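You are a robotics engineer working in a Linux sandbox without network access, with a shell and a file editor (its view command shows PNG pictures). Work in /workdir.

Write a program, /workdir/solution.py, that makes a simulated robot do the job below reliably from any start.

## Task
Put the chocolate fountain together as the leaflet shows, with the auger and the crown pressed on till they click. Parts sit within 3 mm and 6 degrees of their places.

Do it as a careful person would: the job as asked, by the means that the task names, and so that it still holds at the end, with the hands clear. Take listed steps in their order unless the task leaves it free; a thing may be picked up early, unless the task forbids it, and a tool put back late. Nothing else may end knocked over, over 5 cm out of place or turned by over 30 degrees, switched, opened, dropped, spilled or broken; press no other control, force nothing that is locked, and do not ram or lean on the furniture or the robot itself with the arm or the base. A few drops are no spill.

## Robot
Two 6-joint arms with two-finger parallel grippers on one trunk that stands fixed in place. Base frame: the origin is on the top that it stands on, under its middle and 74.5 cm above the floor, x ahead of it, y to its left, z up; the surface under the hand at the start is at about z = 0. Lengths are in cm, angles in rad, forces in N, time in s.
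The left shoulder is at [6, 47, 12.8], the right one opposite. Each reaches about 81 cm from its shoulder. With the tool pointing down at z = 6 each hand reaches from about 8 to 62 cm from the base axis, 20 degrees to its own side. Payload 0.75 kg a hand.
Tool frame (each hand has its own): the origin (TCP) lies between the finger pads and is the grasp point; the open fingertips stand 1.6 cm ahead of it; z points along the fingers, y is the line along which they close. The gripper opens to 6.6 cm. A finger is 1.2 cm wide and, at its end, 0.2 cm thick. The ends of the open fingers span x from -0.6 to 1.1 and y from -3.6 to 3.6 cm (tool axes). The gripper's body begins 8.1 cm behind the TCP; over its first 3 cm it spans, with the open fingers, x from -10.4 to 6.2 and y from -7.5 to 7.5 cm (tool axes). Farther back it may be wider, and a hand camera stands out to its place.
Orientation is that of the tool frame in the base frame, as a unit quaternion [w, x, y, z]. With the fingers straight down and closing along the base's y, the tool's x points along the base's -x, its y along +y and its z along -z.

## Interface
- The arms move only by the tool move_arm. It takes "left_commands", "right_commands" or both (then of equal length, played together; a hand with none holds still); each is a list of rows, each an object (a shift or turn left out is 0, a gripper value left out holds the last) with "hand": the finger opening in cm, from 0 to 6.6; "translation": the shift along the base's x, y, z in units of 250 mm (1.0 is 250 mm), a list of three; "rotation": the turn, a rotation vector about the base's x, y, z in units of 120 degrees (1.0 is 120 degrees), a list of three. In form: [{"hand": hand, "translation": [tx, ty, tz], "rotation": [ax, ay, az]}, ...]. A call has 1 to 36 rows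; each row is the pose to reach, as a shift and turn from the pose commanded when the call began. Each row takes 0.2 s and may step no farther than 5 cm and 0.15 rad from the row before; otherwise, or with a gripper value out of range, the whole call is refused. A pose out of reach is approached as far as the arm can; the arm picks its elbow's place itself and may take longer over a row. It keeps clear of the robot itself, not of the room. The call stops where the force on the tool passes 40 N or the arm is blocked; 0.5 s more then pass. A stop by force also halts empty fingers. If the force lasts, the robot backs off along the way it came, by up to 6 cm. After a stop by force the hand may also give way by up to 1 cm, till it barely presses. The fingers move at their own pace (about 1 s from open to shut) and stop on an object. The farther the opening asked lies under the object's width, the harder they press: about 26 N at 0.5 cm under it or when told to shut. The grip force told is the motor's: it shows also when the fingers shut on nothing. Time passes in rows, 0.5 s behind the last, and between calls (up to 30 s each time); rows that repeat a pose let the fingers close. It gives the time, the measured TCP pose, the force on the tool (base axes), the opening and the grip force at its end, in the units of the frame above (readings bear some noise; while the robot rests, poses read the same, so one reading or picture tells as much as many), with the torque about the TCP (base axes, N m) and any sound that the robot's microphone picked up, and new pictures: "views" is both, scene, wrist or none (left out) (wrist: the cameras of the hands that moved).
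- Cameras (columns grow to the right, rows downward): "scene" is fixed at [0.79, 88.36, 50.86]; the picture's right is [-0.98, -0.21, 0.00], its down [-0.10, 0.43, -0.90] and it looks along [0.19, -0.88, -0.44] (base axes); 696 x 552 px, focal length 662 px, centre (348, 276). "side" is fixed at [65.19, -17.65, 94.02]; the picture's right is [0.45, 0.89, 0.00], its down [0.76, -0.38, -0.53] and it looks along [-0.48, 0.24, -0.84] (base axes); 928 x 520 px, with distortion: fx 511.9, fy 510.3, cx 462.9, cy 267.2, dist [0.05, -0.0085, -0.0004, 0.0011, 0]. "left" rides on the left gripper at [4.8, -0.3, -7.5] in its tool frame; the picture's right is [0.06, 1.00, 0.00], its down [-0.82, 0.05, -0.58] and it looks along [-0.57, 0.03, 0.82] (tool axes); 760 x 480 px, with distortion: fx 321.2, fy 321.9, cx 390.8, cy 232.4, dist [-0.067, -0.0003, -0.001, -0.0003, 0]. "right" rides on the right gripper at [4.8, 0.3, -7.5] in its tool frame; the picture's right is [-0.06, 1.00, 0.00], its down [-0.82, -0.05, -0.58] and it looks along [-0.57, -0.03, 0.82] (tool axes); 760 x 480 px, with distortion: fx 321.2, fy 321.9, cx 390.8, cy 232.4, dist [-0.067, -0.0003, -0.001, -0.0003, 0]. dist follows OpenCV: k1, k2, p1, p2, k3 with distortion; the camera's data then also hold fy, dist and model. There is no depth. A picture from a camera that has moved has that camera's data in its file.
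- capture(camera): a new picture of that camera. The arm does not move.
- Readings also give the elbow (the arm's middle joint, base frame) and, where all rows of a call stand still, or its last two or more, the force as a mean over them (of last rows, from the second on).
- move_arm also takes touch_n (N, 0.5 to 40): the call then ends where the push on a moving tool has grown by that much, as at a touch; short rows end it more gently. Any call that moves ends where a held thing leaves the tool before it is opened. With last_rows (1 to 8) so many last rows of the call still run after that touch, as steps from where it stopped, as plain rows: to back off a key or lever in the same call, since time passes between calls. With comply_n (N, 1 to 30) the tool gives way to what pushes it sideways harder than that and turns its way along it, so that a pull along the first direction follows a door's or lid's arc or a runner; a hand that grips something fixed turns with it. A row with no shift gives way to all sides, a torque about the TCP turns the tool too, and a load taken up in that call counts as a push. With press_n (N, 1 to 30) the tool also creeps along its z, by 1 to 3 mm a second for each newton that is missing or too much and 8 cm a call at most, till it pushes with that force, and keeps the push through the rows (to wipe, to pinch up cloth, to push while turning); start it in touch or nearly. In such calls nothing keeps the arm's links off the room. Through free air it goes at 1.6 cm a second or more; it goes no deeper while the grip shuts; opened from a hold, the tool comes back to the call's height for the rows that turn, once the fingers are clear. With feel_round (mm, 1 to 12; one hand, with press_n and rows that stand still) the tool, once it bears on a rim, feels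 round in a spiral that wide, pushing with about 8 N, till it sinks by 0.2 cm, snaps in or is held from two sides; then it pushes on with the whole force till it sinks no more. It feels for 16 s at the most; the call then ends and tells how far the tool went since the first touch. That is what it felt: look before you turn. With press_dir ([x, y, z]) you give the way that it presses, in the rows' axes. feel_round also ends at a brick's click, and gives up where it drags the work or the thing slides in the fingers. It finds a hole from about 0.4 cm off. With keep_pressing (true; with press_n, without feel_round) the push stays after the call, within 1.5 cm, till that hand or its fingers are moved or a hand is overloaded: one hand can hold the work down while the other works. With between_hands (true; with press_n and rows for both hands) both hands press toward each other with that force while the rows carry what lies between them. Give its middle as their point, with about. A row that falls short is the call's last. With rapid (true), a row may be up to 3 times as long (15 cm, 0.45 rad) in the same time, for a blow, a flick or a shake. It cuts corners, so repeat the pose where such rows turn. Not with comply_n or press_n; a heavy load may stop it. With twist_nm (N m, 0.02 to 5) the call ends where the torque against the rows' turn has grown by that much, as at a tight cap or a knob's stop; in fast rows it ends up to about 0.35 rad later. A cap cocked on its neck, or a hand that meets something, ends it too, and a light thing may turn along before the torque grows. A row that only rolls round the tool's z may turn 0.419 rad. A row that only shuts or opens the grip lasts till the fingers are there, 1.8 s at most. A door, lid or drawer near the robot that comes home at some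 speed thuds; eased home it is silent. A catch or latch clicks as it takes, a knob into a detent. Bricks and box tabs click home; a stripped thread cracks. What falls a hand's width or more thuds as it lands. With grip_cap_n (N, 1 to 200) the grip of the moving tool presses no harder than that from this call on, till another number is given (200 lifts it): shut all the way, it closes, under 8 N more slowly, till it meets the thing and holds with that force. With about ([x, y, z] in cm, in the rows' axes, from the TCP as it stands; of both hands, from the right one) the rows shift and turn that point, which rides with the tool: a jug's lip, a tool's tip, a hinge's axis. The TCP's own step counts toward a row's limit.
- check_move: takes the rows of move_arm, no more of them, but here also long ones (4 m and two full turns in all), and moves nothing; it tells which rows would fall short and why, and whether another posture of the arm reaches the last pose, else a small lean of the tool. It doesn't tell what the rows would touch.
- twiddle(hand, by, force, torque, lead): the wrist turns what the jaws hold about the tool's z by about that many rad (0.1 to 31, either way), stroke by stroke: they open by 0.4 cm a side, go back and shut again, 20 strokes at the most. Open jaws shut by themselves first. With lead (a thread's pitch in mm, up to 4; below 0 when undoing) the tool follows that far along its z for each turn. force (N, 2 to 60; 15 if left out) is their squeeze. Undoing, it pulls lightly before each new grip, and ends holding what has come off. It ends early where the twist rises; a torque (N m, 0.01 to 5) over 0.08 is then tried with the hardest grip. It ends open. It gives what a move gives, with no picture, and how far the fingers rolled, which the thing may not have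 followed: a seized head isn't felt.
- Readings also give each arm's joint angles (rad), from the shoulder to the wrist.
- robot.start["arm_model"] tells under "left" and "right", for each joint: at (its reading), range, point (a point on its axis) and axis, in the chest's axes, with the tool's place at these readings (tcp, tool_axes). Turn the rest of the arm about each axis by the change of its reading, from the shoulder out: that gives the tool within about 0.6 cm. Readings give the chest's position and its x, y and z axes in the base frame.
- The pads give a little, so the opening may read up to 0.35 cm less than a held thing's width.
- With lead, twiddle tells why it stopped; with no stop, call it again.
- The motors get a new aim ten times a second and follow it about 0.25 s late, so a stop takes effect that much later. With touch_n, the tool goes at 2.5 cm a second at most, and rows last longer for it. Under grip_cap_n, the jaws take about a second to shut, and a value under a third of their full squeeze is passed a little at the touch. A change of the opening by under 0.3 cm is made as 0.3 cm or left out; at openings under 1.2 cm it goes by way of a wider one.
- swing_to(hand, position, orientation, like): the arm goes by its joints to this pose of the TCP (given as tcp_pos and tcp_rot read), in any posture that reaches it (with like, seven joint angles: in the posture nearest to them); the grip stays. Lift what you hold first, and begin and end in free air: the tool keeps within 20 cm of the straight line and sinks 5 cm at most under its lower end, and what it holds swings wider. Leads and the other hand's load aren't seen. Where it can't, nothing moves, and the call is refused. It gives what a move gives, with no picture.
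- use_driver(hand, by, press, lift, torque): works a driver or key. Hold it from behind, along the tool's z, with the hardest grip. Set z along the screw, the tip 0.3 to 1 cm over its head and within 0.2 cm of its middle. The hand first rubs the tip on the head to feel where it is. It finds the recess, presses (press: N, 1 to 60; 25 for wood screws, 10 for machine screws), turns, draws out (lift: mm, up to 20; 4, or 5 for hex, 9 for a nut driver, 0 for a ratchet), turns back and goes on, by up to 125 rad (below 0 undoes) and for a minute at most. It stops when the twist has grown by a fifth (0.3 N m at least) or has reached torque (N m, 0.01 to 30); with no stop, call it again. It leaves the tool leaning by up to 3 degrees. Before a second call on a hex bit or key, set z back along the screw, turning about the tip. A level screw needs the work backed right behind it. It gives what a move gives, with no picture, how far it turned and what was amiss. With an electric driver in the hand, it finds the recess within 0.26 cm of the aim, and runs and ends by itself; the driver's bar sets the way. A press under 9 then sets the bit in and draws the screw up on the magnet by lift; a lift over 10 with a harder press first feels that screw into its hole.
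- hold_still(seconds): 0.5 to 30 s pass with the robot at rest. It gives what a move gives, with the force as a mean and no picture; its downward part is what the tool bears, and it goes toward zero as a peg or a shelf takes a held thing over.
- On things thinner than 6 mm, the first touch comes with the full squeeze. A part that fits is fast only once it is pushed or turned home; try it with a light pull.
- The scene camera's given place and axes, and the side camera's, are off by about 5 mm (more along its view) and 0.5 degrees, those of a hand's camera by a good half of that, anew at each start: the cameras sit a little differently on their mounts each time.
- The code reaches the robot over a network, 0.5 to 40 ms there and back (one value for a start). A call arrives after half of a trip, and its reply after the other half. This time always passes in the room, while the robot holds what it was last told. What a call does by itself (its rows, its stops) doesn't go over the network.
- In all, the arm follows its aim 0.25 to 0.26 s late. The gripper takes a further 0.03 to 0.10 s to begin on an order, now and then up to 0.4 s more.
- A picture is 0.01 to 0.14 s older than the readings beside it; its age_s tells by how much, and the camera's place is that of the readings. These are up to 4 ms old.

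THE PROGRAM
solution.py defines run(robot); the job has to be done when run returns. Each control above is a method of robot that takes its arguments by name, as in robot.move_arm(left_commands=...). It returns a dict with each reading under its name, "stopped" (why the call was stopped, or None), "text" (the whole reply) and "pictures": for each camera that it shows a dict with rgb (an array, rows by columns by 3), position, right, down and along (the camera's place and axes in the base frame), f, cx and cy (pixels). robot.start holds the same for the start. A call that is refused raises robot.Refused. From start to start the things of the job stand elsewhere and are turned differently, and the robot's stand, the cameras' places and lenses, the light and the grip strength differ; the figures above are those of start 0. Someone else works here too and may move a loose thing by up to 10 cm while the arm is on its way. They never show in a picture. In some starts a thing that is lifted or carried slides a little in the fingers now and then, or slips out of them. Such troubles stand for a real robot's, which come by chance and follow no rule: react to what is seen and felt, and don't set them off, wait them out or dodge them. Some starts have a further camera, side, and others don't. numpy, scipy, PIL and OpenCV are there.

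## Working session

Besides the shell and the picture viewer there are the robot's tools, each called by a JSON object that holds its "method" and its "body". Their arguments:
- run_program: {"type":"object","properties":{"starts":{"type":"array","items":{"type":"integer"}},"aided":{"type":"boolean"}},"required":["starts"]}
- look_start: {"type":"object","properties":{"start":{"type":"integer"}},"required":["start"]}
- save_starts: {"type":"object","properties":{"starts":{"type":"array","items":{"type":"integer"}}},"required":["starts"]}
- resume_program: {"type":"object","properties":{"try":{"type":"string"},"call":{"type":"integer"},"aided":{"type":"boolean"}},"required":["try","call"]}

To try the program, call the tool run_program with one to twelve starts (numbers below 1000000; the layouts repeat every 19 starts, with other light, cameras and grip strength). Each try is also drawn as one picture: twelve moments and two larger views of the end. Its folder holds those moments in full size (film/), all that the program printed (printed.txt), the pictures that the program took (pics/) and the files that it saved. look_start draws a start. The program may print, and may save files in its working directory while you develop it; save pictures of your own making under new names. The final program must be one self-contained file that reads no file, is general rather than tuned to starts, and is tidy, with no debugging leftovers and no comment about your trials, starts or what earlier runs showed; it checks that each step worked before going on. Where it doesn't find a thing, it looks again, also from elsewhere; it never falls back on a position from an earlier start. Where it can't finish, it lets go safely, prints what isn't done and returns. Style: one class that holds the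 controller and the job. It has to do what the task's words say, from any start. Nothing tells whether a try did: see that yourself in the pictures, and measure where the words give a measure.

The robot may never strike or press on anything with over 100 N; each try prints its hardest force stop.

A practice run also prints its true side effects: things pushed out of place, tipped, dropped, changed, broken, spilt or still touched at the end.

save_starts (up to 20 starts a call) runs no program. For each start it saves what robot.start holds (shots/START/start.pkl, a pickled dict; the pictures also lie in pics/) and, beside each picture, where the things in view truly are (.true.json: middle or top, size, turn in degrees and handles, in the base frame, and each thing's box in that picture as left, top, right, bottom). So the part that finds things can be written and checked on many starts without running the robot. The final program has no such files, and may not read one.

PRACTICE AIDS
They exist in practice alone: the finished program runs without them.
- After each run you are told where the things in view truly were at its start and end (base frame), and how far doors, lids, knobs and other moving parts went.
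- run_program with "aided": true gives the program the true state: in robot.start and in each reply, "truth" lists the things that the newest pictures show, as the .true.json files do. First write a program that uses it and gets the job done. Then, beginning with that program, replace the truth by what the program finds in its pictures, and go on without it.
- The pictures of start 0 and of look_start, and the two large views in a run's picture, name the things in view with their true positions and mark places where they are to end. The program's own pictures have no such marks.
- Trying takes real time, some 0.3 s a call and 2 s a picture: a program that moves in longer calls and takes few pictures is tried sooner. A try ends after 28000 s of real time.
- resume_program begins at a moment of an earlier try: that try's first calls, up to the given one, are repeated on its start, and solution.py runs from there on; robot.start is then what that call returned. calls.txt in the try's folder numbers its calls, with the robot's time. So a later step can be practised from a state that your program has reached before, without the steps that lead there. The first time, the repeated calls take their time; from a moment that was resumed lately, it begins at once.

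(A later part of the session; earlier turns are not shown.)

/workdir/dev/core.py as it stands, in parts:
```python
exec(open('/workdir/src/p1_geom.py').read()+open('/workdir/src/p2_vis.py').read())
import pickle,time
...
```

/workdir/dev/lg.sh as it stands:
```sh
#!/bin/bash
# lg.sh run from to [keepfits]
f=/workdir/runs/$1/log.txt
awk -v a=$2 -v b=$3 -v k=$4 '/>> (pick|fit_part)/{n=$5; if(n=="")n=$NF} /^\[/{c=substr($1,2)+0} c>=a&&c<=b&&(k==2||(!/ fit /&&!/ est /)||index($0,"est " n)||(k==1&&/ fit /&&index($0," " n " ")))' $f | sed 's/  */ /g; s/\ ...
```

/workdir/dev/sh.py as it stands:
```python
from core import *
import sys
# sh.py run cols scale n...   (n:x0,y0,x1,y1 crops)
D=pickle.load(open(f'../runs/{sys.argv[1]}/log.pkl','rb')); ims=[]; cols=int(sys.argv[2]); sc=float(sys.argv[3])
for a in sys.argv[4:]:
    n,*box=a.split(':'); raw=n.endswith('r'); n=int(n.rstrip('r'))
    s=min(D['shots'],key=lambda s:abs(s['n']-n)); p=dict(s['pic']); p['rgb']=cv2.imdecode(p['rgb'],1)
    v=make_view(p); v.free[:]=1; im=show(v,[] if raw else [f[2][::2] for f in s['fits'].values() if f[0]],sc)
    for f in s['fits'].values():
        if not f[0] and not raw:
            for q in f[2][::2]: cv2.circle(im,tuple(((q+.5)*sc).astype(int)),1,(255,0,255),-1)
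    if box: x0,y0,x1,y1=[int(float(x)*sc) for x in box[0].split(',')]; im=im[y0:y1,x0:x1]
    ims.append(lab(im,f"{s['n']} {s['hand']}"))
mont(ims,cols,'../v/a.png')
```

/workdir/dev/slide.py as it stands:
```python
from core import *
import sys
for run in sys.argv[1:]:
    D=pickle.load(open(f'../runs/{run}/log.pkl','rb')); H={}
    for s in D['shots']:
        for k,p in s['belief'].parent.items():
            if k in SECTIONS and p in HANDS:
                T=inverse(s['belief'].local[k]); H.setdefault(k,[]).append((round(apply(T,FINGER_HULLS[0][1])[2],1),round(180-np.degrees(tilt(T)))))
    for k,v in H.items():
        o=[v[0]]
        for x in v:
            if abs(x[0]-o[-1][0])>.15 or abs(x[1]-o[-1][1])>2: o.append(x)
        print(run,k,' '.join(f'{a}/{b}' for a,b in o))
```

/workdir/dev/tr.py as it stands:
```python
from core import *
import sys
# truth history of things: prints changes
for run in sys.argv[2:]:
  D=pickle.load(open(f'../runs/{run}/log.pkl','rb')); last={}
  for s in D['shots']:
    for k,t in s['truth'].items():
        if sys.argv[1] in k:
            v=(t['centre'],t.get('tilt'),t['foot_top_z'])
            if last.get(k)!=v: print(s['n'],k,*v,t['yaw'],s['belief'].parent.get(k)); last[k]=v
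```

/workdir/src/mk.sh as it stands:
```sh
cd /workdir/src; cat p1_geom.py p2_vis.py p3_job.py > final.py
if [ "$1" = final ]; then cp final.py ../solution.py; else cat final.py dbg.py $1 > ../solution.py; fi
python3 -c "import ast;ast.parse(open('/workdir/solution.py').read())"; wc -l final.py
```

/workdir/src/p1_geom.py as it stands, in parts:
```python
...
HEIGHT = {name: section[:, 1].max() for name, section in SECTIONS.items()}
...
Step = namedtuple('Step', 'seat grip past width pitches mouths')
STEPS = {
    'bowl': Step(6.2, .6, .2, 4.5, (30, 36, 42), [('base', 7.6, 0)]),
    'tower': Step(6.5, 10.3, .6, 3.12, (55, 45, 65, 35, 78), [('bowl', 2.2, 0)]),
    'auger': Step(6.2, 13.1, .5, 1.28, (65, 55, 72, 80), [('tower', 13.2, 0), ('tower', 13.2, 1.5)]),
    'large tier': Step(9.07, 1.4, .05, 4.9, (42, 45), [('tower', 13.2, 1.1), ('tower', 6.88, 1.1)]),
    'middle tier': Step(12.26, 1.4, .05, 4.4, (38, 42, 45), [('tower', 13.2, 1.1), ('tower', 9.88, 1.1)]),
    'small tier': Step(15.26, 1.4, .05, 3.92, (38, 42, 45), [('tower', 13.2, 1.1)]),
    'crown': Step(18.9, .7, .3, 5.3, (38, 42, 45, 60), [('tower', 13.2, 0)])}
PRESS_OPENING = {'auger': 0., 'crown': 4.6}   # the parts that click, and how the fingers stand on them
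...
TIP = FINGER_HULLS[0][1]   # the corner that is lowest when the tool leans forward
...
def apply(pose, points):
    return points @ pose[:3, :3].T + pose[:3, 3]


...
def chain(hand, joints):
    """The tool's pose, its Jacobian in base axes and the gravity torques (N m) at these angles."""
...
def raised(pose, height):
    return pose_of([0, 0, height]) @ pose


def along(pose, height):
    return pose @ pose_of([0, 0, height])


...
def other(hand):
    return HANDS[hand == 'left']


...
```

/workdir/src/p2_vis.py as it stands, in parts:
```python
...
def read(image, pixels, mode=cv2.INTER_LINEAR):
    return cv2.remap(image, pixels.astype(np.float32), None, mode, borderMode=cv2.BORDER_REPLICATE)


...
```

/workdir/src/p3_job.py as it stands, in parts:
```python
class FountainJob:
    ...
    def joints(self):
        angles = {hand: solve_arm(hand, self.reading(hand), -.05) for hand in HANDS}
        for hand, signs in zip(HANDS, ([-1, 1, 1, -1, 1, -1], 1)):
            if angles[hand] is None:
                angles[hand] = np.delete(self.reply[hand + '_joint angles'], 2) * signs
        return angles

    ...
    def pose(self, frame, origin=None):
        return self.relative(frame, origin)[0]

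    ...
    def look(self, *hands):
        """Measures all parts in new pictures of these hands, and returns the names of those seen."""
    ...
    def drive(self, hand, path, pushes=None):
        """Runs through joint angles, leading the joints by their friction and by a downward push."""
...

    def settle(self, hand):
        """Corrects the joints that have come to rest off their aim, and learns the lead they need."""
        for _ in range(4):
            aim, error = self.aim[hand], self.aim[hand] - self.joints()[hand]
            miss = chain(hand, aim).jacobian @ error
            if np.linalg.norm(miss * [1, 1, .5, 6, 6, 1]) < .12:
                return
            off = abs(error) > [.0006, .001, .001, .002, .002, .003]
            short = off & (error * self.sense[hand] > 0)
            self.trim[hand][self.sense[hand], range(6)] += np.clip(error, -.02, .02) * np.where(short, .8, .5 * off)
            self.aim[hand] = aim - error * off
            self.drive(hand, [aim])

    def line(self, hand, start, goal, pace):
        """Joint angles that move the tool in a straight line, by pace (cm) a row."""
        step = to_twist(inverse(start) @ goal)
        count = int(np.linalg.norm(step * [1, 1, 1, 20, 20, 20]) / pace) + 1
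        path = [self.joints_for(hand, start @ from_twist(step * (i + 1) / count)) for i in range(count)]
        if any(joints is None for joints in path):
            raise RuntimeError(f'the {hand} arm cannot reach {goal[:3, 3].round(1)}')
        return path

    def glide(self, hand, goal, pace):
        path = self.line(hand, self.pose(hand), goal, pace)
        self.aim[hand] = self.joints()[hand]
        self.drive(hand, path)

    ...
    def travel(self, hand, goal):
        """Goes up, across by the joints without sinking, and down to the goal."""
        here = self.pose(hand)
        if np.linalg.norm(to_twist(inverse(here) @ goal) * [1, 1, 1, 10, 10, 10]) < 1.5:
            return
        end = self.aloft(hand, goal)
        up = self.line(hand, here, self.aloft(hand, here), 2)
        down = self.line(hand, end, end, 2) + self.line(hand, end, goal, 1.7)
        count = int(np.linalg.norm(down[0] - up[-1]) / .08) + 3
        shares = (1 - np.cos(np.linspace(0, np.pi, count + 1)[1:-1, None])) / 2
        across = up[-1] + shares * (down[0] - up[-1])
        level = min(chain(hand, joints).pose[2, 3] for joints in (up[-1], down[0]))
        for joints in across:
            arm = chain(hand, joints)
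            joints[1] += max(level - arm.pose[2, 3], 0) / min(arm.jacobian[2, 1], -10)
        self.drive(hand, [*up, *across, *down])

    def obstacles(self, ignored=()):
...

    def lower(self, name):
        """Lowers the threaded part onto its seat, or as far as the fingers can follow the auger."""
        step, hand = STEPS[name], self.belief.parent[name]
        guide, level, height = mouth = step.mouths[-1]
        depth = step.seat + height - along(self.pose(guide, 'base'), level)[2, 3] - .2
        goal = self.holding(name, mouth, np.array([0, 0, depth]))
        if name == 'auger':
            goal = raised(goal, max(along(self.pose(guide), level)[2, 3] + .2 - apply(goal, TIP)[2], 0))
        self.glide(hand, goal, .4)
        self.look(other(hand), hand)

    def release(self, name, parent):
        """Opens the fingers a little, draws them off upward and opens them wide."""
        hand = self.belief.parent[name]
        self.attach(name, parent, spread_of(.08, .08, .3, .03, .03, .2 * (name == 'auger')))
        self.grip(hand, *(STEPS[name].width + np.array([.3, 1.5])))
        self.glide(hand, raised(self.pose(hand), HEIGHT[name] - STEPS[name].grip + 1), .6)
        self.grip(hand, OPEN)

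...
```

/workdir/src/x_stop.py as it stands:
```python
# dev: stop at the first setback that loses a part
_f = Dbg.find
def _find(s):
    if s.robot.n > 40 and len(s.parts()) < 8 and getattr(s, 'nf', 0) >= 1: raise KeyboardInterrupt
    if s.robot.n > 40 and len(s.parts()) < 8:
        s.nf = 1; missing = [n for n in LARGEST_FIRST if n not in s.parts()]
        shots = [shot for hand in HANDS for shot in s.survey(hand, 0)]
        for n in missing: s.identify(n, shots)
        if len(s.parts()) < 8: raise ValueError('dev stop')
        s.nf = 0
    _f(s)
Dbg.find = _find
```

```bash
cd /workdir/dev; for s in 1 11; do echo == $s; grep -E "RAISE|TEXT|>> (fit_part|press|put_down)| grip . [0-5]" ../runs/013_start$s/log.txt | cut -c1-100 | sed 's/  */ /g' | tr '\n' ';'; echo; done; python3 slide.py 013_start1 013_start11; python3 tr.py tray 013_start1 | grep -E "\-3[01]" | awk '!s[$4$5$6]++'; f=../runs/013_start1/log.txt; awk '/>> press/{p=1} />> fit_part/{p=0} p' $f | grep -vE " fit |est (bowl|base|tower|large|middle|small)" | cut -c1-150 | sed 's/  */ /g'
```

```text
== 1
[8 27.9] >> fit_part bowl;[49 146.0] grip l 3.3 4.42 29.3;[70 168.5] >> fit_part tower;[81 195.2] grip l 1.9200000000000002 3.01 28.3;[103 218.9] grip l 4.62 4.6 0.0;[107 222.4] >> fit_part auger;[118 251.3] grip l 0.08000000000000007 1.15 30.1;[155 285.5] grip l 2.7800000000000002 2.77 0.0;[159 288.8] >> press auger;[164 295.9] grip l 0.0 0.0 20.5;[173 305.6] TEXT heard: snap;[178 311.4] >> fit_part large tier;[191 338.6] grip r 3.7 4.8 29.4;[217 366.0] >> fit_part middle tier;[227 392.6] grip r 3.2 4.28 28.0;[249 417.0] grip r 5.9 5.87 0.1;[253 419.6] >> fit_part small tier;[262 435.9] grip r 2.7199999999999998 3.83 29.9;[281 456.2] grip r 5.42 5.43 0.0;[285 459.7] >> fit_part crown;[304 497.9] grip r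 4.1 5.29 29.1;[315 511.4] RAISE line_up the crown has turned in the fingers;[315 511.4] >> put_down crown;[333 565.2] >> fit_part crown;[375 654.0] grip r 4.1 5.08 28.2;[395 674.5] >> press crown;[400 682.5] grip r 4.6 4.6 0.1;[409 691.7] TEXT heard: snap;
== 11
[8 27.5] >> fit_part bowl;[45 132.3] grip l 3.3 4.44 31.9;[75 160.5] >> fit_part tower;[86 179.4] grip l 1.9200000000000002 3.01 31.6;[103 199.8] grip l 4.62 4.62 0.1;[107 203.5] >> fit_part auger;[128 241.4] grip l 0.08000000000000007 1.15 32.9;[156 270.0] grip l 2.7800000000000002 2.75 0.1;[160 273.7] >> press auger;[169 284.3] grip l 0.0 0.0 25.7;[178 292.9] TEXT heard: snap;[183 299.0] >> fit_part large tier;[195 334.6] grip r 3.7 4.75 30.5;[221 360.3] >> fit_part middle tier;[238 395.1] grip r 3.2 4.29 30.8;[271 428.6] grip r 5.9 5.88 0.1;[275 431.2] >> fit_part small tier;[287 450.8] grip r 2.7199999999999998 3.78 31.0;[303 469.4] grip r 5.42 5.42 0.0;[307 472.0] >> fit_part crown;[317 495.9] RAISE pick the crown is not seen where it should be;[324 519.3] >> fit_part crown;[367 617.7] grip r 4.1 5.07 29.7;[389 640.1] >> press crown;[394 648.0] grip r 4.6 4.56 0.2;[402 656.2] TEXT heard: snap;
013_start1 bowl 0.6/30
013_start1 tower 10.3/55
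013_start1 auger 13.2/65
013_start1 large tier 1.5/42
013_start1 middle tier 1.4/38 1.2/36 1.4/38
013_start1 small tier 1.5/38
013_start1 crown 1.1/39 0.7/38 0.5/38
013_start11 bowl 0.6/30 0.6/39 0.6/45
013_start11 tower 10.4/55
013_start11 auger 13.1/65
013_start11 large tier 1.5/42
013_start11 middle tier 1.4/38 1.4/41
013_start11 small tier 1.5/38
013_start11 crown 0.4/38
12 parts tray [32.0, -30.5, 0.8] 0 [0.0, 1.5] -90.0 None
308 parts tray [32.2, -30.4, 0.8] 0 [0.0, 1.5] -90.0 None
337 parts tray [32.5, -30.5, 0.8] 0 [0.0, 1.5] -89.0 None
[159 288.8] >> press auger
[160 292.4] mv l 12 [25.43 -6.1 25.57] off [-0.15 -0.14 0.05] dq [-5. 2. -5. 9. -1. -8.] F [ 2. -1. 4.] w 6.58 0.1
[162 292.4] est auger [25.65 -7.28 6.31] tilt [-0.2 1. ] ERR [ 0.03 -0.05 0.01] true z 6.3 tilt 0 base
[163 294.2] mv l 4 [25.61 -5.99 23.77] off [ 0.05 -0.02 0.04] dq [ -1. 1. -5. 14. 2. -14.] F [ 1. -1. 4.] w 6.58 0.0
[164 295.9] grip l 0.0 0.0 20.5
[167 297.3] mv l 2 [25.46 -6.01 23.02] off [-0.1 -0.04 -0.01] dq [ -3. 0. -1. 7. -0. -14.] F [ 0. -0. 4.] w 0.0 21.0
[168 298.9] mv l 5 [25.75 -6.06 22.6 ] off [ 0.18 -0.09 0.27] dq [ 1. 0. -7. 3. -3. -8.] F [ 2. -3. 7.] w 0.0 20.1
[169 300.2] mv l 4 [25.73 -6.09 22.57] off [ 0.16 -0.13 0.25] dq [ 1. 1. -3. -10. -8. 8.] F [ 1. -2. 9.] w 0.0 20.4
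[170 301.6] mv l 4 [25.66 -6.03 22.56] off [ 0.09 -0.06 0.25] dq [ 1. -1. -3. -9. -2. 11.] F [ 2. -5. 13.] w 0.0 20.7
[171 302.9] mv l 4 [25.62 -5.89 22.56] off [0.05 0.08 0.24] dq [ 2. -4. 0. -2. 2. 9.] F [-0. -1. 16.] w 0.0 20.5
[172 304.2] mv l 4 [25.62 -5.88 22.56] off [0.05 0.09 0.24] dq [ 2. -5. 0. 3. 1. 5.] F [ 1. -3. 20.] w 0.0 20.2
[173 305.6] TEXT heard: snap
[173 305.6] mv l 4 [25.5 -5.81 22.47] off [-0.07 0.17 0.15] dq [ 2. -4. -2. 11. 14. -8.] F [-3. 3. 20.] w 0.0 20.4
[174 307.9] mv l 9 [25.74 -5.92 22.48] off [0.17 0.05 0.16] dq [ 2. -2. -2. 6. -1. -11.] F [-0. 4. 4.] w 0.0 20.6
[175 309.7] mv l 6 [25.41 -5.9 24.37] off [-0.16 0.07 -0.15] dq [-4. -3. 6. 10. -3. 1.] F [ 1. -1. -5.] w 0.0 20.2
[176 311.4] grip l 6.6 6.55 0.0
[178 311.4] est auger [25.65 -7.26 6.31] tilt [-0.2 0.9] ERR [ 0.02 -0.04 0.11] true z 6.2 tilt 0 base
[395 674.5] >> press crown
[396 679.2] mv r 17 [24.83 -7.75 25.67] off [-0.05 0.11 -0.06] dq [ 3. 3. 0. -9. -1. 8.] F [0. 0. 4.] w 6.6 0.1
[398 679.2] est crown [25.64 -7.01 19. ] tilt [-0.2 0.2] ERR [-0.07 0.1 -0.05] true z 19.0 tilt 0 base
[398 679.2] est auger [25.58 -6.94 6.16] tilt [-0. -0.1] ERR [-0.02 0.15 -0.04] true z 6.2 tilt 0 base
[399 681.2] mv r 4 [24.93 -7.81 23.81] off [ 0.01 -0.03 -0.1 ] dq [ 2. 2. -1. -1. 7. -0.] F [-0. 1. 4.] w 6.6 0.1
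[400 682.5] grip r 4.6 4.6 0.1
[402 682.5] est crown [25.63 -7.01 19.04] tilt [-0.4 -0.3] ERR [-0.08 0.09 -0.01] true z 19.0 tilt 0 base
[402 682.5] est auger [25.54 -7. 6.16] tilt [-0. -0.1] ERR [-0.07 0.09 -0.04] true z 6.2 tilt 0 base
[403 684.1] mv r 2 [25. -7.84 23.2 ] off [ 0.12 -0.01 -0.02] dq [ 1. 3. -2. -12. 8. 11.] F [-1. 0. 5.] w 4.6 0.0
[404 685.0] mv r 2 [24.88 -7.87 23.04] off [ 0. -0.04 -0.18] dq [ 1. 2. 4. -8. 0. 5.] F [ 2. 8. -1.] w 4.6 0.0
[405 686.4] mv r 4 [24.88 -7.82 22.84] off [-0. 0.02 0.33] dq [ 2. -5. 1. -19. -1. 15.] F [0. 2. 7.] w 4.6 0.0
[406 687.7] mv r 4 [24.91 -7.82 22.82] off [0.03 0.01 0.3 ] dq [ -2. -5. 1. -10. -7. 0.] F [-0. -1. 9.] w 4.6 0.0
[407 689.0] mv r 4 [25.03 -7.97 22.69] off [ 0.15 -0.14 0.18] dq [ -5. -6. 5. -15. -5. 7.] F [ 1. 2. 13.] w 4.6 0.1
[408 690.4] mv r 4 [25.03 -8. 22.66] off [ 0.15 -0.17 0.14] dq [-6. -6. 3. -2. -4. -2.] F [ 1. 1. 15.] w 4.6 0.2
[409 691.7] TEXT heard: snap
[409 691.7] mv r 4 [25.03 -8.07 22.62] off [ 0.15 -0.23 0.11] dq [ -6. -7. 5. -2. -2. -25.] F [-1. 0. 18.] w 4.6 0.5
[410 694.1] mv r 9 [24.97 -7.91 22.68] off [ 0.09 -0.07 0.17] dq [ -3. -4. 0. -3. -1. -13.] F [-1. 0. 5.] w 4.6 0.1
[411 695.8] mv r 6 [24.8 -7.84 24.55] off [-0.07 0. -0.17] dq [2. 2. 1. 2. 3. 0.] F [ 1. 1. -6.] w 4.6 0.1
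[412 697.4] grip r 6.6 6.6 0.0
[414 697.4] est crown [25.61 -7.03 18.9 ] tilt [-0.2 -0.1] ERR [-0.1 0.07 -0.05] true z 18.9 tilt 0 base
[414 697.4] est auger [25.53 -7.05 6.16] tilt [-0.1 -0.1] ERR [-0.08 0.04 -0.04] true z 6.2 tilt 0 base
[414 697.4] >> recover
[415 699.0] grip l 6.6 6.55 0.1
[417 713.3] mv l 66 [32.09 35.38 32.03] off [0.07 0.15 0.09] dq [ 4. -1. -2. 3. 1. 3.] F [-3. 1. -3.] w 6.55 0.0
[419 715.0] grip r 6.6 6.6 0.1
[420 720.1] mv r 23 [ 32. -35.21 31.92] off [ 0. 0.03 -0.09] dq [ 3. -0. 4. -2. -3. 1.] F [ 1. 1. -4.] w 6.6 0.0
```

```bash
cd /workdir/dev; ./lg.sh 013_start1 286 316 1 | cut -c1-140; echo; ./lg.sh 013_start11 308 318 1 | cut -c1-140;  echo; ./lg.sh 013_start11 45 70 | grep -E "est|>>" | cut -c1-140; python3 sh.py 013_start1 2 0.8 297 306 ; cp ../v/a.png ../v/b.png; python3 sh.py 013_start11 2 0.8 316 317; python3 -c "
import cv2,numpy as np; cv2.imwrite('../v/a.png',np.vstack([cv2.imread('../v/b.png'),cv2.imread('../v/a.png')]))"
```

```text
[288 480.5] mv r 78 [42.17 -37.68 11.66] off [0.04 -0.07 0.1 ] dq [-3 -0 -4 -3 5 1] F [2 -0 4] w 6.6 0.0
[289 480.5] fit r crown q 0.47 sh 1.00 n 318 [-0.01 -0.01 -0.01 0.09 0.08 -0 ] 
[289 480.5] est crown [42.47 -37.23 0.5 ] tilt [-0.1 0.1] ERR [-0.13 -0.03 0.05] true z 0.4 tilt 0 
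[290 483.0] mv r 9 [42.25 -37.53 5.9 ] off [0.13 0.1 0.02] dq [2 4 -5 1 0 -4] F [2 1 4] w 6.6 0.2
[291 484.0] mv r 2 [42.2 -37.67 5.84] off [0.08 -0.04 -0.04] dq [-2 3 -0 10 -1 -0] F [8 1 -3] w 6.6 0.1
[292 484.0] fit r crown q 0.50 sh 1.00 n 472 [0.02 -0.02 0.01 0.21 -0.05 0 ] 
[292 484.0] est crown [42.47 -37.23 0.5 ] tilt [-0.1 0.1] ERR [-0.13 -0.03 0.05] true z 0.4 tilt 0 
[293 485.9] mv r 6 [42.3 -37.64 3.06] off [0.18 -0.01 0.47] dq [-2 -11 -4 -5 5 -2] F [-2 -1 11] w 6.57 0.0
[294 486.8] mv r 2 [42.35 -37.63 3.01] off [0.23 0.01 0.43] dq [0 -10 -2 7 -2 -18] F [-4 -0 15] w 6.57 0.0
[295 487.8] mv r 2 [42.35 -37.63 2.98] off [0.23 0.01 0.4 ] dq [0 -8 -4 1 -0 -18] F [-3 1 16] w 6.6 0.1
[296 488.7] mv r 2 [42.35 -37.64 2.98] off [0.23 -0 0.4 ] dq [-3 -6 -4 7 6 -28] F [-4 1 20] w 6.6 0.1
[297 489.6] mv r 2 [42.35 -37.63 2.96] off [0.23 -0 0.38] dq [-3 -6 -5 3 6 -23] F [-4 -2 23] w 6.6 0.1
[298 489.6] fit r crown q 0.43 sh 0.99 n 607 [0.23 0.04 -0.03 0.2 0.07 0 ] 
[298 489.6] est crown [42.47 -37.24 0.5 ] tilt [-0.1 0 ] ERR [-0.33 -0.04 0.15] true z 0.4 tilt 0 
[299 490.9] mv r 2 [42.79 -37.56 3.02] off [0.66 0.07 0.44] dq [1 1 -19 -5 2 5] F [-11 -2 22] w 6.55 0.1
[300 491.8] mv r 2 [42.3 -37.6 3.04] off [0.17 0.04 0.47] dq [0 -13 6 31 -4 -30] F [9 -0 3] w 6.6 0.0
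[301 492.7] mv r 2 [42.48 -37.6 3.02] off [0.33 0.03 0.45] dq [-1 -6 -9 -4 4 3] F [-14 -1 23] w 6.53 0.1
[302 493.7] mv r 2 [42.52 -37.57 3 ] off [0.37 0.06 0.43] dq [0 -5 -7 8 1 -11] F [-6 -2 25] w 6.58 0.0
[303 494.6] mv r 2 [42.53 -37.57 2.98] off [0.38 0.06 0.41] dq [-0 -4 -8 9 2 -15] F [-4 -2 28] w 6.58 0.1
[304 497.9] grip r 4.1 5.29 29.1
[304 497.9] >> carry crown
[305 499.7] mv r 6 [42.3 -37.87 5.3 ] off [-0.48 0.01 -0.69] dq [1 9 13 7 -5 10] F [-0 0 -6] w 5.29 29.0
[306 499.7] fit r crown q 0.42 sh 0.86 n 529 [0.62 -0.23 0.01 0.76 0.39 -0 ] 
[306 499.7] est crown [42.54 -37.4 2.8 ] tilt [1.7 -1.1] ERR [-0.32 -0.03 0.15] true z 2.6 tilt 2 right
[307 506.4] mv r 30 [25.62 -7.69 22.78] off [0.01 -0.09 -2.17] dq [2 36 11 -12 11 27] F [0 1 5] w 5.29 29.0
[308 506.4] fit l crown q 0.26 sh 0.60 n 82 [0 -0.01 0.1 -0.96 0.41 -0.03] 
[309 506.4] fit r crown q 0.37 sh 0.86 n 531 [0.02 0.01 -0.07 0.8 -0.66 0.02] 
[309 506.4] est crown [25.55 -7.38 20.3 ] tilt [3.8 3.7] ERR [-0.06 0.01 0.14] true z 19.8 tilt 5 right
[309 506.4] >> thread crown ('tower', 13.2, 0)
[309 506.4] >> line_up crown ('tower', 13.2, 0)
[310 508.5] mv r 5 [25.39 -7.9 21.73] off [-0.09 -0.29 -0.8 ] dq [2 8 6 -15 13 34] F [5 7 4] w 5.28 27.9
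[311 509.5] mv r 2 [25.48 -7.89 21.99] off [-0.01 -0.27 -0.55] dq [-4 1 13 2 -0 -2] F [0 0 -5] w 5.28 28.2
[312 510.4] mv r 2 [25.63 -7.7 22.39] off [0.13 -0.08 -0.15] dq [-2 -0 6 -2 -7 1] F [1 1 -4] w 5.28 28.2
[313 511.4] mv r 2 [25.53 -7.65 22.61] off [0.04 -0.03 0.07] dq [-1 -1 -2 -2 3 -1] F [-0 -0 -4] w 5.28 27.9
[314 511.4] fit l crown q 0.15 sh 0.62 n 79 [0.17 0.08 0.04 3.74 -4.29 0.13] BAD
[315 511.4] fit r crown q 0.38 sh 0.87 n 546 [0.2 0.2 0.01 6.17 -5.68 0.19] 
[315 511.4] est crown [25.74 -6.83 20.19] tilt [-1.7 -8.1] ERR [-0.1 -0.02 0.03] true z 19.8 tilt 8 right
[315 511.4] RAISE line_up the crown has turned in the fingers
[315 511.4] >> recover
[315 511.4] >> put_down crown
[316 519.1] mv r 33 [41.49 -37.89 4.33] off [-0.65 -0.29 -1.58] dq [-2 34 7 -27 -4 26] F [1 -0 4] w 5.28 28.3

[310 490.8] mv r 81 [37.74 -28.33 11.37] off [-0.14 0.06 0.05] dq [1 -4 -0 13 2 -12] F [-0 0 3] w 6.6 0.0
[311 490.8] fit r crown q 0.45 sh 1.00 n 313 [0 0.01 -0.02 -0.1 0.02 0 ] 
[311 490.8] est crown [38.35 -28.4 0.24] tilt [0.1 -0.1] ERR [-0.05 -0.2 -0.21] true z 0.4 tilt 0 
[312 493.2] mv r 9 [37.72 -28.42 5.57] off [-0.11 -0.01 -0.05] dq [-0 -2 1 11 -1 -4] F [0 0 3] w 6.6 0.0
[313 494.1] mv r 2 [37.74 -28.44 5.46] off [-0.08 -0.04 -0.16] dq [0 2 3 -0 -2 2] F [-4 -3 1] w 6.6 0.0
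[314 495.0] mv r 2 [37.92 -28.25 5.72] off [0.1 0.15 0.1 ] dq [-0 -1 -1 -8 -6 13] F [1 2 -4] w 6.6 0.1
[315 495.9] mv r 2 [37.79 -28.34 5.63] off [-0.04 0.06 0.01] dq [-0 -2 1 2 -5 6] F [3 3 -4] w 6.6 0.1
[316 495.9] fit r crown q 0.03 sh 1.00 n 458 [0.16 0.14 0 -0.01 0.01 -0 ] BAD
[317 495.9] fit r crown q 0.03 sh 1.00 n 458 [0.05 0.15 0 -0.05 -0.05 -0 ] BAD
[317 495.9] RAISE pick the crown is not seen where it should be
[317 495.9] >> recover
[318 497.1] grip l 6.6 6.55 0.1

[45 132.3] >> carry bowl
[47 134.0] est bowl [36.26 28.4 3.46] tilt [0 0.1] ERR [0.36 -0.1 -0.04] true z 3.5 tilt 0 left
[50 140.1] est bowl [26.8 4.53 8.91] tilt [0.2 -0.4] ERR [0.2 0.02 0.01] true z 8.9 tilt 0 left
[50 140.1] >> thread bowl ('base', 7.6, 0)
[50 140.1] >> line_up bowl ('base', 7.6, 0)
[57 145.2] est bowl [27.04 4.52 8.04] tilt [-0.1 -0.5] ERR [0.24 0.1 -0.06] true z 8.0 tilt 1 left
[60 146.6] est bowl [27.01 4.25 8.21] tilt [0.1 0.6] ERR [0.21 0.07 -0.09] true z 8.2 tilt 1 left
[64 148.8] est bowl [26.93 4.33 8.04] tilt [0.1 -0.1] ERR [0.23 0.03 -0.06] true z 8.1 tilt 0 left
[67 151.1] est bowl [27.01 4.4 6.97] tilt [6.5 -5.8] ERR [0.21 0.03 -0.05] true z 5.8 tilt 9 left
[67 151.1] >> lower bowl
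[70 154.1] est bowl [27.03 4.27 7.1 ] tilt [4.3 -3.5] ERR [0.15 -0.13 -0 ] true z 6.4 tilt 5 left
[70 154.1] >> release bowl base
```

View /workdir/v/a.png

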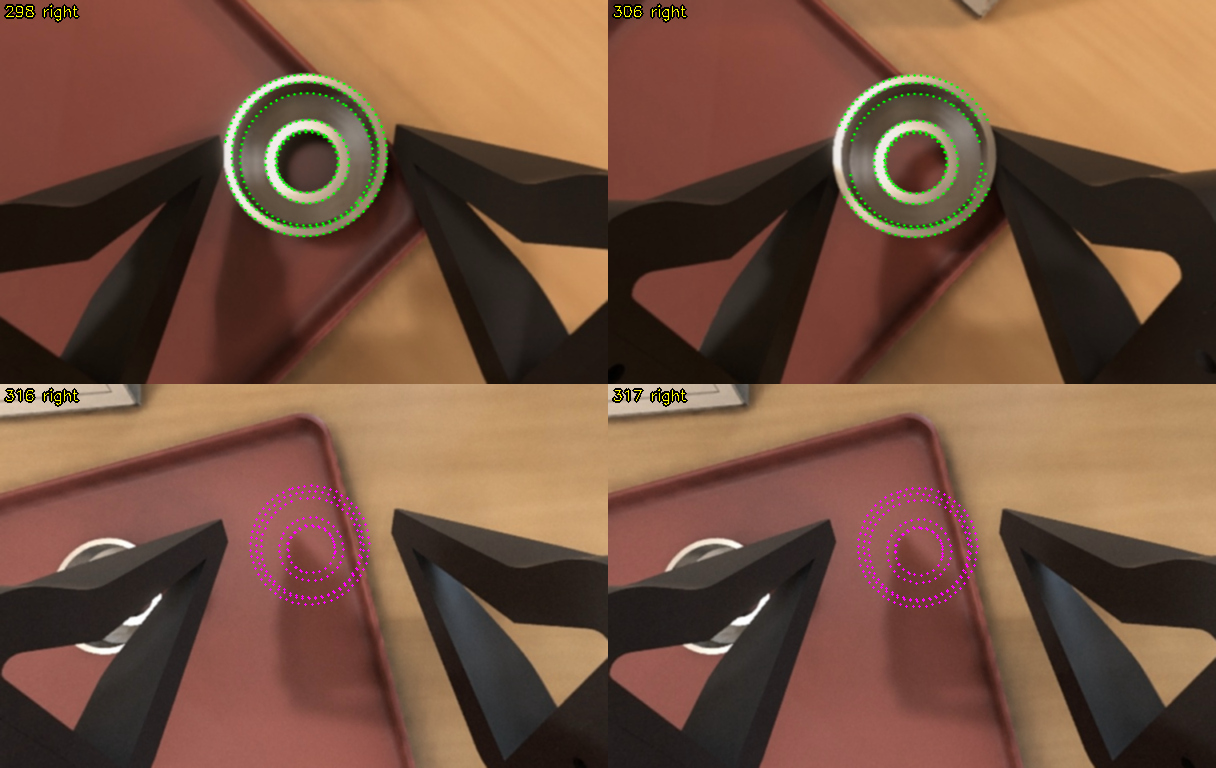

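```bash
cd /workdir/src; cat > ed.py <<'E'
class F:
    def __init__(s,p): s.p='/workdir/src/'+p; s.t=open(s.p).read()
    def rep(s,a,b):
        assert s.t.count(a)==1,(s.t.count(a),a); s.t=s.t.replace(a,b); open(s.p,'w').write(s.t)
    def between(s,a,b,new):
        i=s.t.index(a); k=s.t.index(b,i) if b else len(s.t); s.t=s.t[:i]+new+s.t[k:]; open(s.p,'w').write(s.t)
G,V,J,D=F('p1_geom.py'),F('p2_vis.py'),F('p3_job.py'),F('dbg.py')
E
python3 - <<'E'
from ed import *
G.rep("Step(18.9, .7,","Step(18.9, 1,")
J.between("    def settle(self","    def line(self",'''    def settle(self, hand):
        """Corrects joints that have come to rest off their aim, unless the tool bears on something."""
        for _ in range(4):
            aim, error = self.aim[hand], self.aim[hand] - self.joints()[hand]
            miss = chain(hand, aim).jacobian @ error
            if np.linalg.norm(miss * [1, 1, .5, 6, 6, 1]) < .12 or self.reply[hand + '_wrist_force'][2] > 9:
                return
            off = abs(error) > [.0006, .001, .001, .002, .002, .003]
            short = off & (error * self.sense[hand] > 0)
            self.trim[hand][self.sense[hand], range(6)] += error * np.where(short, .8, .5 * off)
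            self.trim[hand] = self.trim[hand].clip(-.015, .015)
            self.aim[hand] = aim - error * off
            self.drive(hand, [aim])

''')
J.rep('''        self.drive(hand, [*up, *across, *down])
''','''        self.trim[hand] /= 2
        self.drive(hand, [*up, *across, *down])
''')
J.between("    def lower(self","    def release(self",'''    def lower(self, name):
        """Lowers the threaded part onto its seat, or as far as the fingers can follow the auger."""
        step, hand = STEPS[name], self.belief.parent[name]
        goal, drop = self.pose(hand), self.pose(name, 'base')[2, 3] - step.seat + .2
        if name == 'auger':
            drop = min(drop, apply(self.pose(hand, 'tower'), TIP)[2] - HEIGHT['tower'] - .2)
        goal[:2, 3] += (self.pose(step.mouths[-1][0]) - along(self.pose(name), step.grip))[:2, 3]
        self.glide(hand, raised(goal, -drop), .4)
        self.look(other(hand), hand)

''')
E
sh mk.sh x_stop.py
```

```text
1023 final.py
```

{"method": "run_program", "body": {"starts": [0,2,4,5,6,7,8,9], "aided": true}}

```text
start 0: the program ran to its end; ended at 450 s after 218 calls; force stops 0; side effects: none; picture: runs/014_start0/film.png
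truly, at the start (base frame, cm): chocolate fountain base middle [33.7, 2.5, 3.8], turned -9.0 degrees; fountain bowl middle [32.4, 31.4, 2.1], turned -13.0 degrees; fountain tower middle [13.1, 28.5, 6.6], turned 48.0 degrees; large tier middle [38.4, -15.9, 1.7], turned -92.0 degrees; middle tier middle [25.3, -25.5, 1.7], turned -92.0 degrees; small tier middle [25.0, -14.0, 1.7], turned -92.0 degrees; auger middle [23.5, 19.5, 8.0], turned -90.0 degrees; fountain crown middle [39.5, -27.8, 1.8], turned 17.0 degrees; parts tray middle [32.3, -20.2, 0.8], turned -92.0 degrees; parts tray middle [32.0, 26.5, 0.8], turned -90.0 degrees; leaflet middle [57.5, 3.0, 13.3], turned -90.0 degrees
truly, at the end (base frame, cm): chocolate fountain base middle [33.7, 2.5, 3.8], turned -9.0 degrees; fountain bowl middle [33.7, 2.4, 7.9], turned -29.0 degrees; fountain tower middle [33.7, 2.4, 13.1], turned 18.0 degrees; large tier middle [38.4, -15.9, 1.7], turned -92.0 degrees; middle tier middle [25.3, -25.5, 1.7], turned -92.0 degrees; small tier middle [25.0, -14.0, 1.7], turned -92.0 degrees; auger middle [33.7, 2.5, 13.9], turned -115.0 degrees; fountain crown middle [39.5, -27.8, 1.8], turned 17.0 degrees; parts tray middle [32.3, -20.2, 0.8], turned -92.0 degrees; parts tray middle [32.0, 26.5, 0.8], turned -90.0 degrees; leaflet middle [57.5, 3.0, 13.3], turned -90.0 degrees
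Setback: the auger does not sit in its place
Setback: the fingers did not close on the auger
ne 1013, in run
    if self.attempt(self.fit_part, self.todo[0]):
       ~~~~~~~~~~~~^^^^^^^^^^^^^^^^^^^^^^^^^^^^^
  File "solution.py", line 1003, in attempt
    action(*arguments)
    ~~~~~~^^^^^^^^^^^^
  File "solution.py", line 1088, in f
    try: return getattr(FountainJob, k)(s, *a, **kw)
                ~~~~~~~~~~~~~~~~~~~~~~~^^^^^^^^^^^^^
  File "solution.py", line 971, in fit_part
    self.find()
    ~~~~~~~~~^^
  File "solution.py", line 1110, in _find
    if len(s.parts()) < 8: raise ValueError('dev stop')
                           ^^^^^^^^^^^^^^^^^^^^^^^^^^^^
ValueError: dev stop

calls 218 pics 86 time 450.4 cpu 85

start 2: the program ran to its end; ended at 354 s after 197 calls; force stops 0; side effects: none; picture: runs/014_start2/film.png
truly, at the start (base frame, cm): chocolate fountain base middle [23.4, 2.8, 3.8], turned 27.0 degrees; fountain bowl middle [37.5, 27.6, 2.1], turned 176.0 degrees; fountain tower middle [21.9, 35.3, 7.0], turned 176.0 degrees; large tier middle [38.0, -16.0, 1.7], turned -90.0 degrees; middle tier middle [25.2, -26.0, 1.7], turned -90.0 degrees; small tier middle [26.4, -13.4, 1.7], turned 95.0 degrees; auger middle [23.5, 19.5, 8.0], turned -90.0 degrees; fountain crown middle [39.9, -30.0, 1.8], turned -71.0 degrees; parts tray middle [32.0, -20.5, 0.8], turned -90.0 degrees; leaflet middle [57.8, 4.5, 13.3], turned -90.0 degrees; parts tray middle [32.0, 26.5, 0.8], turned -90.0 degrees
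truly, at the end (base frame, cm): chocolate fountain base middle [23.4, 2.8, 3.8], turned 27.0 degrees; fountain bowl middle [23.5, 2.7, 7.9], turned 120.0 degrees; fountain tower middle [23.5, 2.7, 13.1], turned 97.0 degrees; large tier middle [38.0, -16.0, 1.7], turned -90.0 degrees; middle tier middle [25.2, -26.0, 1.7], turned -90.0 degrees; small tier middle [26.4, -13.4, 1.7], turned 95.0 degrees; auger middle [23.4, 2.8, 13.9], turned -106.0 degrees; fountain crown middle [39.9, -30.0, 1.8], turned -71.0 degrees; parts tray middle [32.0, -20.5, 0.8], turned -90.0 degrees; parts tray middle [32.0, 26.5, 0.8], turned -90.0 degrees; leaflet middle [57.8, 4.5, 13.3], turned -90.0 degrees
Setback: the auger is not seen where it should be
ne 1013, in run
    if self.attempt(self.fit_part, self.todo[0]):
       ~~~~~~~~~~~~^^^^^^^^^^^^^^^^^^^^^^^^^^^^^
  File "solution.py", line 1003, in attempt
    action(*arguments)
    ~~~~~~^^^^^^^^^^^^
  File "solution.py", line 1088, in f
    try: return getattr(FountainJob, k)(s, *a, **kw)
                ~~~~~~~~~~~~~~~~~~~~~~~^^^^^^^^^^^^^
  File "solution.py", line 971, in fit_part
    self.find()
    ~~~~~~~~~^^
  File "solution.py", line 1110, in _find
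    if len(s.parts()) < 8: raise ValueError('dev stop')
                           ^^^^^^^^^^^^^^^^^^^^^^^^^^^^
ValueError: dev stop

calls 197 pics 86 time 354.4 cpu 82

start 4: the program ran to its end; ended at 660 s after 383 calls; force stops 0; side effects: none; picture: runs/014_start4/film.png
truly, at the start (base frame, cm): chocolate fountain base middle [33.8, -6.8, 3.8], turned 99.0 degrees; fountain bowl middle [36.3, 17.9, 2.1], turned -91.0 degrees; fountain tower middle [11.8, 24.7, 6.6], turned -96.0 degrees; large tier middle [37.1, -27.6, 1.7], turned -85.0 degrees; middle tier middle [25.2, -38.6, 1.7], turned -85.0 degrees; small tier middle [23.6, -27.2, 1.7], turned -85.0 degrees; auger middle [23.7, 9.2, 8.0], turned -91.0 degrees; fountain crown middle [38.6, -39.0, 1.8], turned -85.0 degrees; parts tray middle [32.3, 16.0, 0.8], turned -91.0 degrees; parts tray middle [31.5, -32.6, 0.8], turned -85.0 degrees; leaflet middle [58.9, -15.3, 13.3], turned -89.0 degrees
truly, at the end (base frame, cm): chocolate fountain base middle [33.8, -6.8, 3.8], turned 99.0 degrees; fountain bowl middle [33.9, -6.7, 7.9], turned -107.0 degrees; fountain tower middle [33.9, -6.8, 13.1], turned -62.0 degrees; large tier middle [33.9, -6.8, 10.3], turned -77.0 degrees; middle tier middle [33.9, -6.8, 13.5], turned -62.0 degrees; small tier middle [34.0, -6.7, 16.5], turned -86.0 degrees; auger middle [33.8, -6.8, 13.8], turned -77.0 degrees; fountain crown middle [33.9, -6.8, 20.3], turned -51.0 degrees; parts tray middle [31.5, -32.6, 0.8], turned -85.0 degrees; parts tray middle [32.3, 16.0, 0.8], turned -91.0 degrees; leaflet middle [58.9, -15.3, 13.3], turned -89.0 degrees
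Setback: the middle tier is not seen where it should be
The fountain is put together.
calls 383 pics 155 time 660.2 cpu 102

start 5: the program ran to its end; ended at 321 s after 163 calls; force stops 0; side effects: none; picture: runs/014_start5/film.png
truly, at the start (base frame, cm): chocolate fountain base middle [33.8, 4.5, 3.8], turned 86.0 degrees; fountain bowl middle [36.0, 28.5, 2.1], turned -90.0 degrees; fountain tower middle [12.4, 30.0, 6.6], turned 60.0 degrees; large tier middle [37.5, -13.4, 1.7], turned -88.0 degrees; middle tier middle [25.1, -24.0, 1.7], turned -88.0 degrees; small tier middle [23.9, -12.5, 1.7], turned -88.0 degrees; auger middle [23.5, 19.5, 8.0], turned -90.0 degrees; fountain crown middle [34.4, -27.4, 1.8], turned -1.0 degrees; parts tray middle [31.7, -18.2, 0.8], turned -88.0 degrees; leaflet middle [57.5, 3.0, 13.3], turned -90.0 degrees; parts tray middle [32.0, 26.5, 0.8], turned -90.0 degrees
truly, at the end (base frame, cm): chocolate fountain base middle [33.8, 4.5, 3.8], turned 86.0 degrees; fountain bowl middle [33.7, 4.5, 7.9], turned -106.0 degrees; fountain tower middle [33.8, 4.5, 13.1], turned 36.0 degrees; large tier middle [37.5, -13.4, 1.7], turned -88.0 degrees; middle tier middle [25.1, -24.0, 1.7], turned -88.0 degrees; small tier middle [23.9, -12.5, 1.7], turned -88.0 degrees; auger middle [33.7, 4.5, 13.9], turned -77.0 degrees; fountain crown middle [34.4, -27.4, 1.8], turned -1.0 degrees; parts tray middle [31.7, -18.2, 0.8], turned -88.0 degrees; parts tray middle [32.0, 26.5, 0.8], turned -90.0 degrees; leaflet middle [57.5, 3.0, 13.3], turned -90.0 degrees
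Setback: the auger is not seen where it should be
ne 1013, in run
    if self.attempt(self.fit_part, self.todo[0]):
       ~~~~~~~~~~~~^^^^^^^^^^^^^^^^^^^^^^^^^^^^^
  File "solution.py", line 1003, in attempt
    action(*arguments)
    ~~~~~~^^^^^^^^^^^^
  File "solution.py", line 1088, in f
    try: return getattr(FountainJob, k)(s, *a, **kw)
                ~~~~~~~~~~~~~~~~~~~~~~~^^^^^^^^^^^^^
  File "solution.py", line 971, in fit_part
    self.find()
    ~~~~~~~~~^^
  File "solution.py", line 1110, in _find
    if len(s.parts()) < 8: raise ValueError('dev stop')
                           ^^^^^^^^^^^^^^^^^^^^^^^^^^^^
ValueError: dev stop

calls 163 pics 68 time 321.1 cpu 77

start 6: the program ran to its end; ended at 544 s after 359 calls; force stops 0; side effects: none; picture: runs/014_start6/film.png
truly, at the start (base frame, cm): chocolate fountain base middle [24.0, -6.4, 3.8], turned 81.0 degrees; fountain bowl middle [36.5, 21.6, 2.1], turned -91.0 degrees; fountain tower middle [13.4, 22.5, 6.6], turned -82.0 degrees; large tier middle [38.1, -27.6, 1.7], turned -95.0 degrees; middle tier middle [24.6, -36.6, 1.7], turned -95.0 degrees; small tier middle [24.8, -25.1, 1.7], turned -95.0 degrees; auger middle [23.8, 12.9, 8.0], turned -91.0 degrees; fountain crown middle [40.8, -38.9, 1.8], turned 146.0 degrees; parts tray middle [32.4, 19.7, 0.8], turned -91.0 degrees; parts tray middle [31.8, -31.6, 0.8], turned -95.0 degrees; leaflet middle [61.4, -15.1, 13.3], turned -91.0 degrees
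truly, at the end (base frame, cm): chocolate fountain base middle [24.0, -6.4, 3.8], turned 81.0 degrees; fountain bowl middle [24.0, -6.4, 7.9], turned -145.0 degrees; fountain tower middle [24.1, -6.4, 13.1], turned -92.0 degrees; large tier middle [24.1, -6.4, 10.3], turned -79.0 degrees; middle tier middle [24.1, -6.4, 13.5], turned -77.0 degrees; small tier middle [24.0, -6.5, 16.5], turned -94.0 degrees; auger middle [24.0, -6.4, 13.8], turned -99.0 degrees; fountain crown middle [24.1, -6.4, 20.3], turned -173.0 degrees; parts tray middle [31.8, -31.6, 0.8], turned -95.0 degrees; parts tray middle [32.4, 19.7, 0.8], turned -91.0 degrees; leaflet middle [61.4, -15.1, 13.3], turned -91.0 degrees
The fountain is put together.
calls 359 pics 148 time 543.6 cpu 91

start 7: the program ran to its end; ended at 685 s after 399 calls; force stops 0; side effects: none; picture: runs/014_start7/film.png
truly, at the start (base frame, cm): chocolate fountain base middle [33.2, -2.3, 3.8], turned 76.0 degrees; fountain bowl middle [36.0, 23.5, 2.1], turned -90.0 degrees; fountain tower middle [7.7, 24.2, 6.6], turned 85.0 degrees; large tier middle [36.9, -20.9, 1.7], turned -87.0 degrees; middle tier middle [24.6, -31.5, 1.7], turned -87.0 degrees; small tier middle [23.4, -20.0, 1.7], turned -87.0 degrees; auger middle [23.5, 14.5, 8.0], turned -90.0 degrees; fountain crown middle [37.9, -32.4, 1.8], turned -87.0 degrees; parts tray middle [32.0, 21.5, 0.8], turned -90.0 degrees; parts tray middle [31.1, -25.7, 0.8], turned -87.0 degrees; leaflet middle [60.9, -10.0, 13.3], turned -85.0 degrees
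truly, at the end (base frame, cm): chocolate fountain base middle [33.2, -2.3, 3.8], turned 76.0 degrees; fountain bowl middle [33.2, -2.3, 7.9], turned -99.0 degrees; fountain tower middle [33.2, -2.2, 13.1], turned 126.0 degrees; large tier middle [33.3, -2.3, 10.3], turned -65.0 degrees; middle tier middle [33.3, -2.2, 13.5], turned -79.0 degrees; small tier middle [33.2, -2.2, 16.5], turned -102.0 degrees; auger middle [33.2, -2.3, 13.8], turned -87.0 degrees; fountain crown middle [33.2, -2.2, 20.3], turned -73.0 degrees; parts tray middle [31.2, -24.6, 0.8], turned -87.0 degrees; parts tray middle [32.0, 21.5, 0.8], turned -90.0 degrees; leaflet middle [60.9, -10.0, 13.3], turned -85.0 degrees
Setback: the fingers did not close on the large tier
The fountain is put together.
calls 399 pics 162 time 684.6 cpu 104

start 8: the program ran to its end; ended at 464 s after 229 calls; force stops 0; side effects: none; picture: runs/014_start8/film.png
truly, at the start (base frame, cm): chocolate fountain base middle [27.2, -7.9, 3.8], turned -86.0 degrees; fountain bowl middle [35.1, 16.5, 2.1], turned -90.0 degrees; fountain tower middle [21.8, 24.2, 7.0], turned -176.0 degrees; large tier middle [36.8, -26.2, 1.7], turned -88.0 degrees; middle tier middle [24.4, -36.6, 1.7], turned -88.0 degrees; small tier middle [23.3, -25.2, 1.7], turned -88.0 degrees; auger middle [22.6, 7.6, 8.0], turned -90.0 degrees; fountain crown middle [41.7, -37.8, 1.8], turned 41.0 degrees; parts tray middle [31.0, -30.9, 0.8], turned -88.0 degrees; parts tray middle [31.1, 14.6, 0.8], turned -90.0 degrees; leaflet middle [57.7, -16.2, 13.3], turned -92.0 degrees
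truly, at the end (base frame, cm): chocolate fountain base middle [27.2, -7.9, 3.8], turned -86.0 degrees; fountain bowl middle [27.3, -7.9, 7.9], turned -115.0 degrees; fountain tower middle [27.3, -7.9, 13.1], turned 171.0 degrees; large tier middle [36.8, -26.2, 1.7], turned -88.0 degrees; middle tier middle [24.4, -36.6, 1.7], turned -88.0 degrees; small tier middle [23.3, -25.2, 1.7], turned -88.0 degrees; auger middle [27.2, -7.9, 13.9], turned -100.0 degrees; fountain crown middle [41.7, -37.8, 1.8], turned 41.0 degrees; parts tray middle [31.0, -30.9, 0.8], turned -88.0 degrees; parts tray middle [31.1, 14.6, 0.8], turned -90.0 degrees; leaflet middle [57.7, -16.2, 13.3], turned -92.0 degrees
Setback: the auger does not sit in its place
Setback: the fingers did not close on the auger
ne 1013, in run
    if self.attempt(self.fit_part, self.todo[0]):
       ~~~~~~~~~~~~^^^^^^^^^^^^^^^^^^^^^^^^^^^^^
  File "solution.py", line 1003, in attempt
    action(*arguments)
    ~~~~~~^^^^^^^^^^^^
  File "solution.py", line 1088, in f
    try: return getattr(FountainJob, k)(s, *a, **kw)
                ~~~~~~~~~~~~~~~~~~~~~~~^^^^^^^^^^^^^
  File "solution.py", line 971, in fit_part
    self.find()
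    ~~~~~~~~~^^
  File "solution.py", line 1110, in _find
    if len(s.parts()) < 8: raise ValueError('dev stop')
                           ^^^^^^^^^^^^^^^^^^^^^^^^^^^^
ValueError: dev stop

calls 229 pics 90 time 464.4 cpu 82

start 9: the program ran to its end; ended at 565 s after 340 calls; force stops 0; side effects: none; picture: runs/014_start9/film.png
truly, at the start (base frame, cm): chocolate fountain base middle [32.4, 8.6, 3.8], turned 18.0 degrees; fountain bowl middle [35.8, 36.3, 2.1], turned 108.0 degrees; fountain tower middle [21.6, 41.2, 7.0], turned -78.0 degrees; large tier middle [38.0, -11.0, 1.7], turned -90.0 degrees; middle tier middle [25.2, -21.0, 1.7], turned -90.0 degrees; small tier middle [22.6, -9.4, 1.7], turned 22.0 degrees; auger middle [23.5, 24.5, 8.0], turned -90.0 degrees; fountain crown middle [40.6, -24.0, 1.8], turned 87.0 degrees; parts tray middle [32.0, 31.5, 0.8], turned -90.0 degrees; parts tray middle [32.0, -15.5, 0.8], turned -90.0 degrees
truly, at the end (base frame, cm): chocolate fountain base middle [32.4, 8.6, 3.8], turned 18.0 degrees; fountain bowl middle [32.4, 8.5, 7.9], turned 76.0 degrees; fountain tower middle [32.4, 8.5, 13.1], turned -167.0 degrees; large tier middle [32.5, 8.5, 10.3], turned -84.0 degrees; middle tier middle [32.5, 8.5, 13.5], turned -67.0 degrees; small tier middle [32.5, 8.5, 16.5], turned 6.0 degrees; auger middle [32.4, 8.6, 13.8], turned -98.0 degrees; fountain crown middle [32.4, 8.5, 20.3], turned 103.0 degrees; parts tray middle [32.0, 31.5, 0.8], turned -90.0 degrees; parts tray middle [32.0, -15.5, 0.8], turned -90.0 degrees; leaflet middle [57.3, 8.2, 13.3], turned -90.0 degrees
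The fountain is put together.
calls 340 pics 148 time 565.2 cpu 91
```

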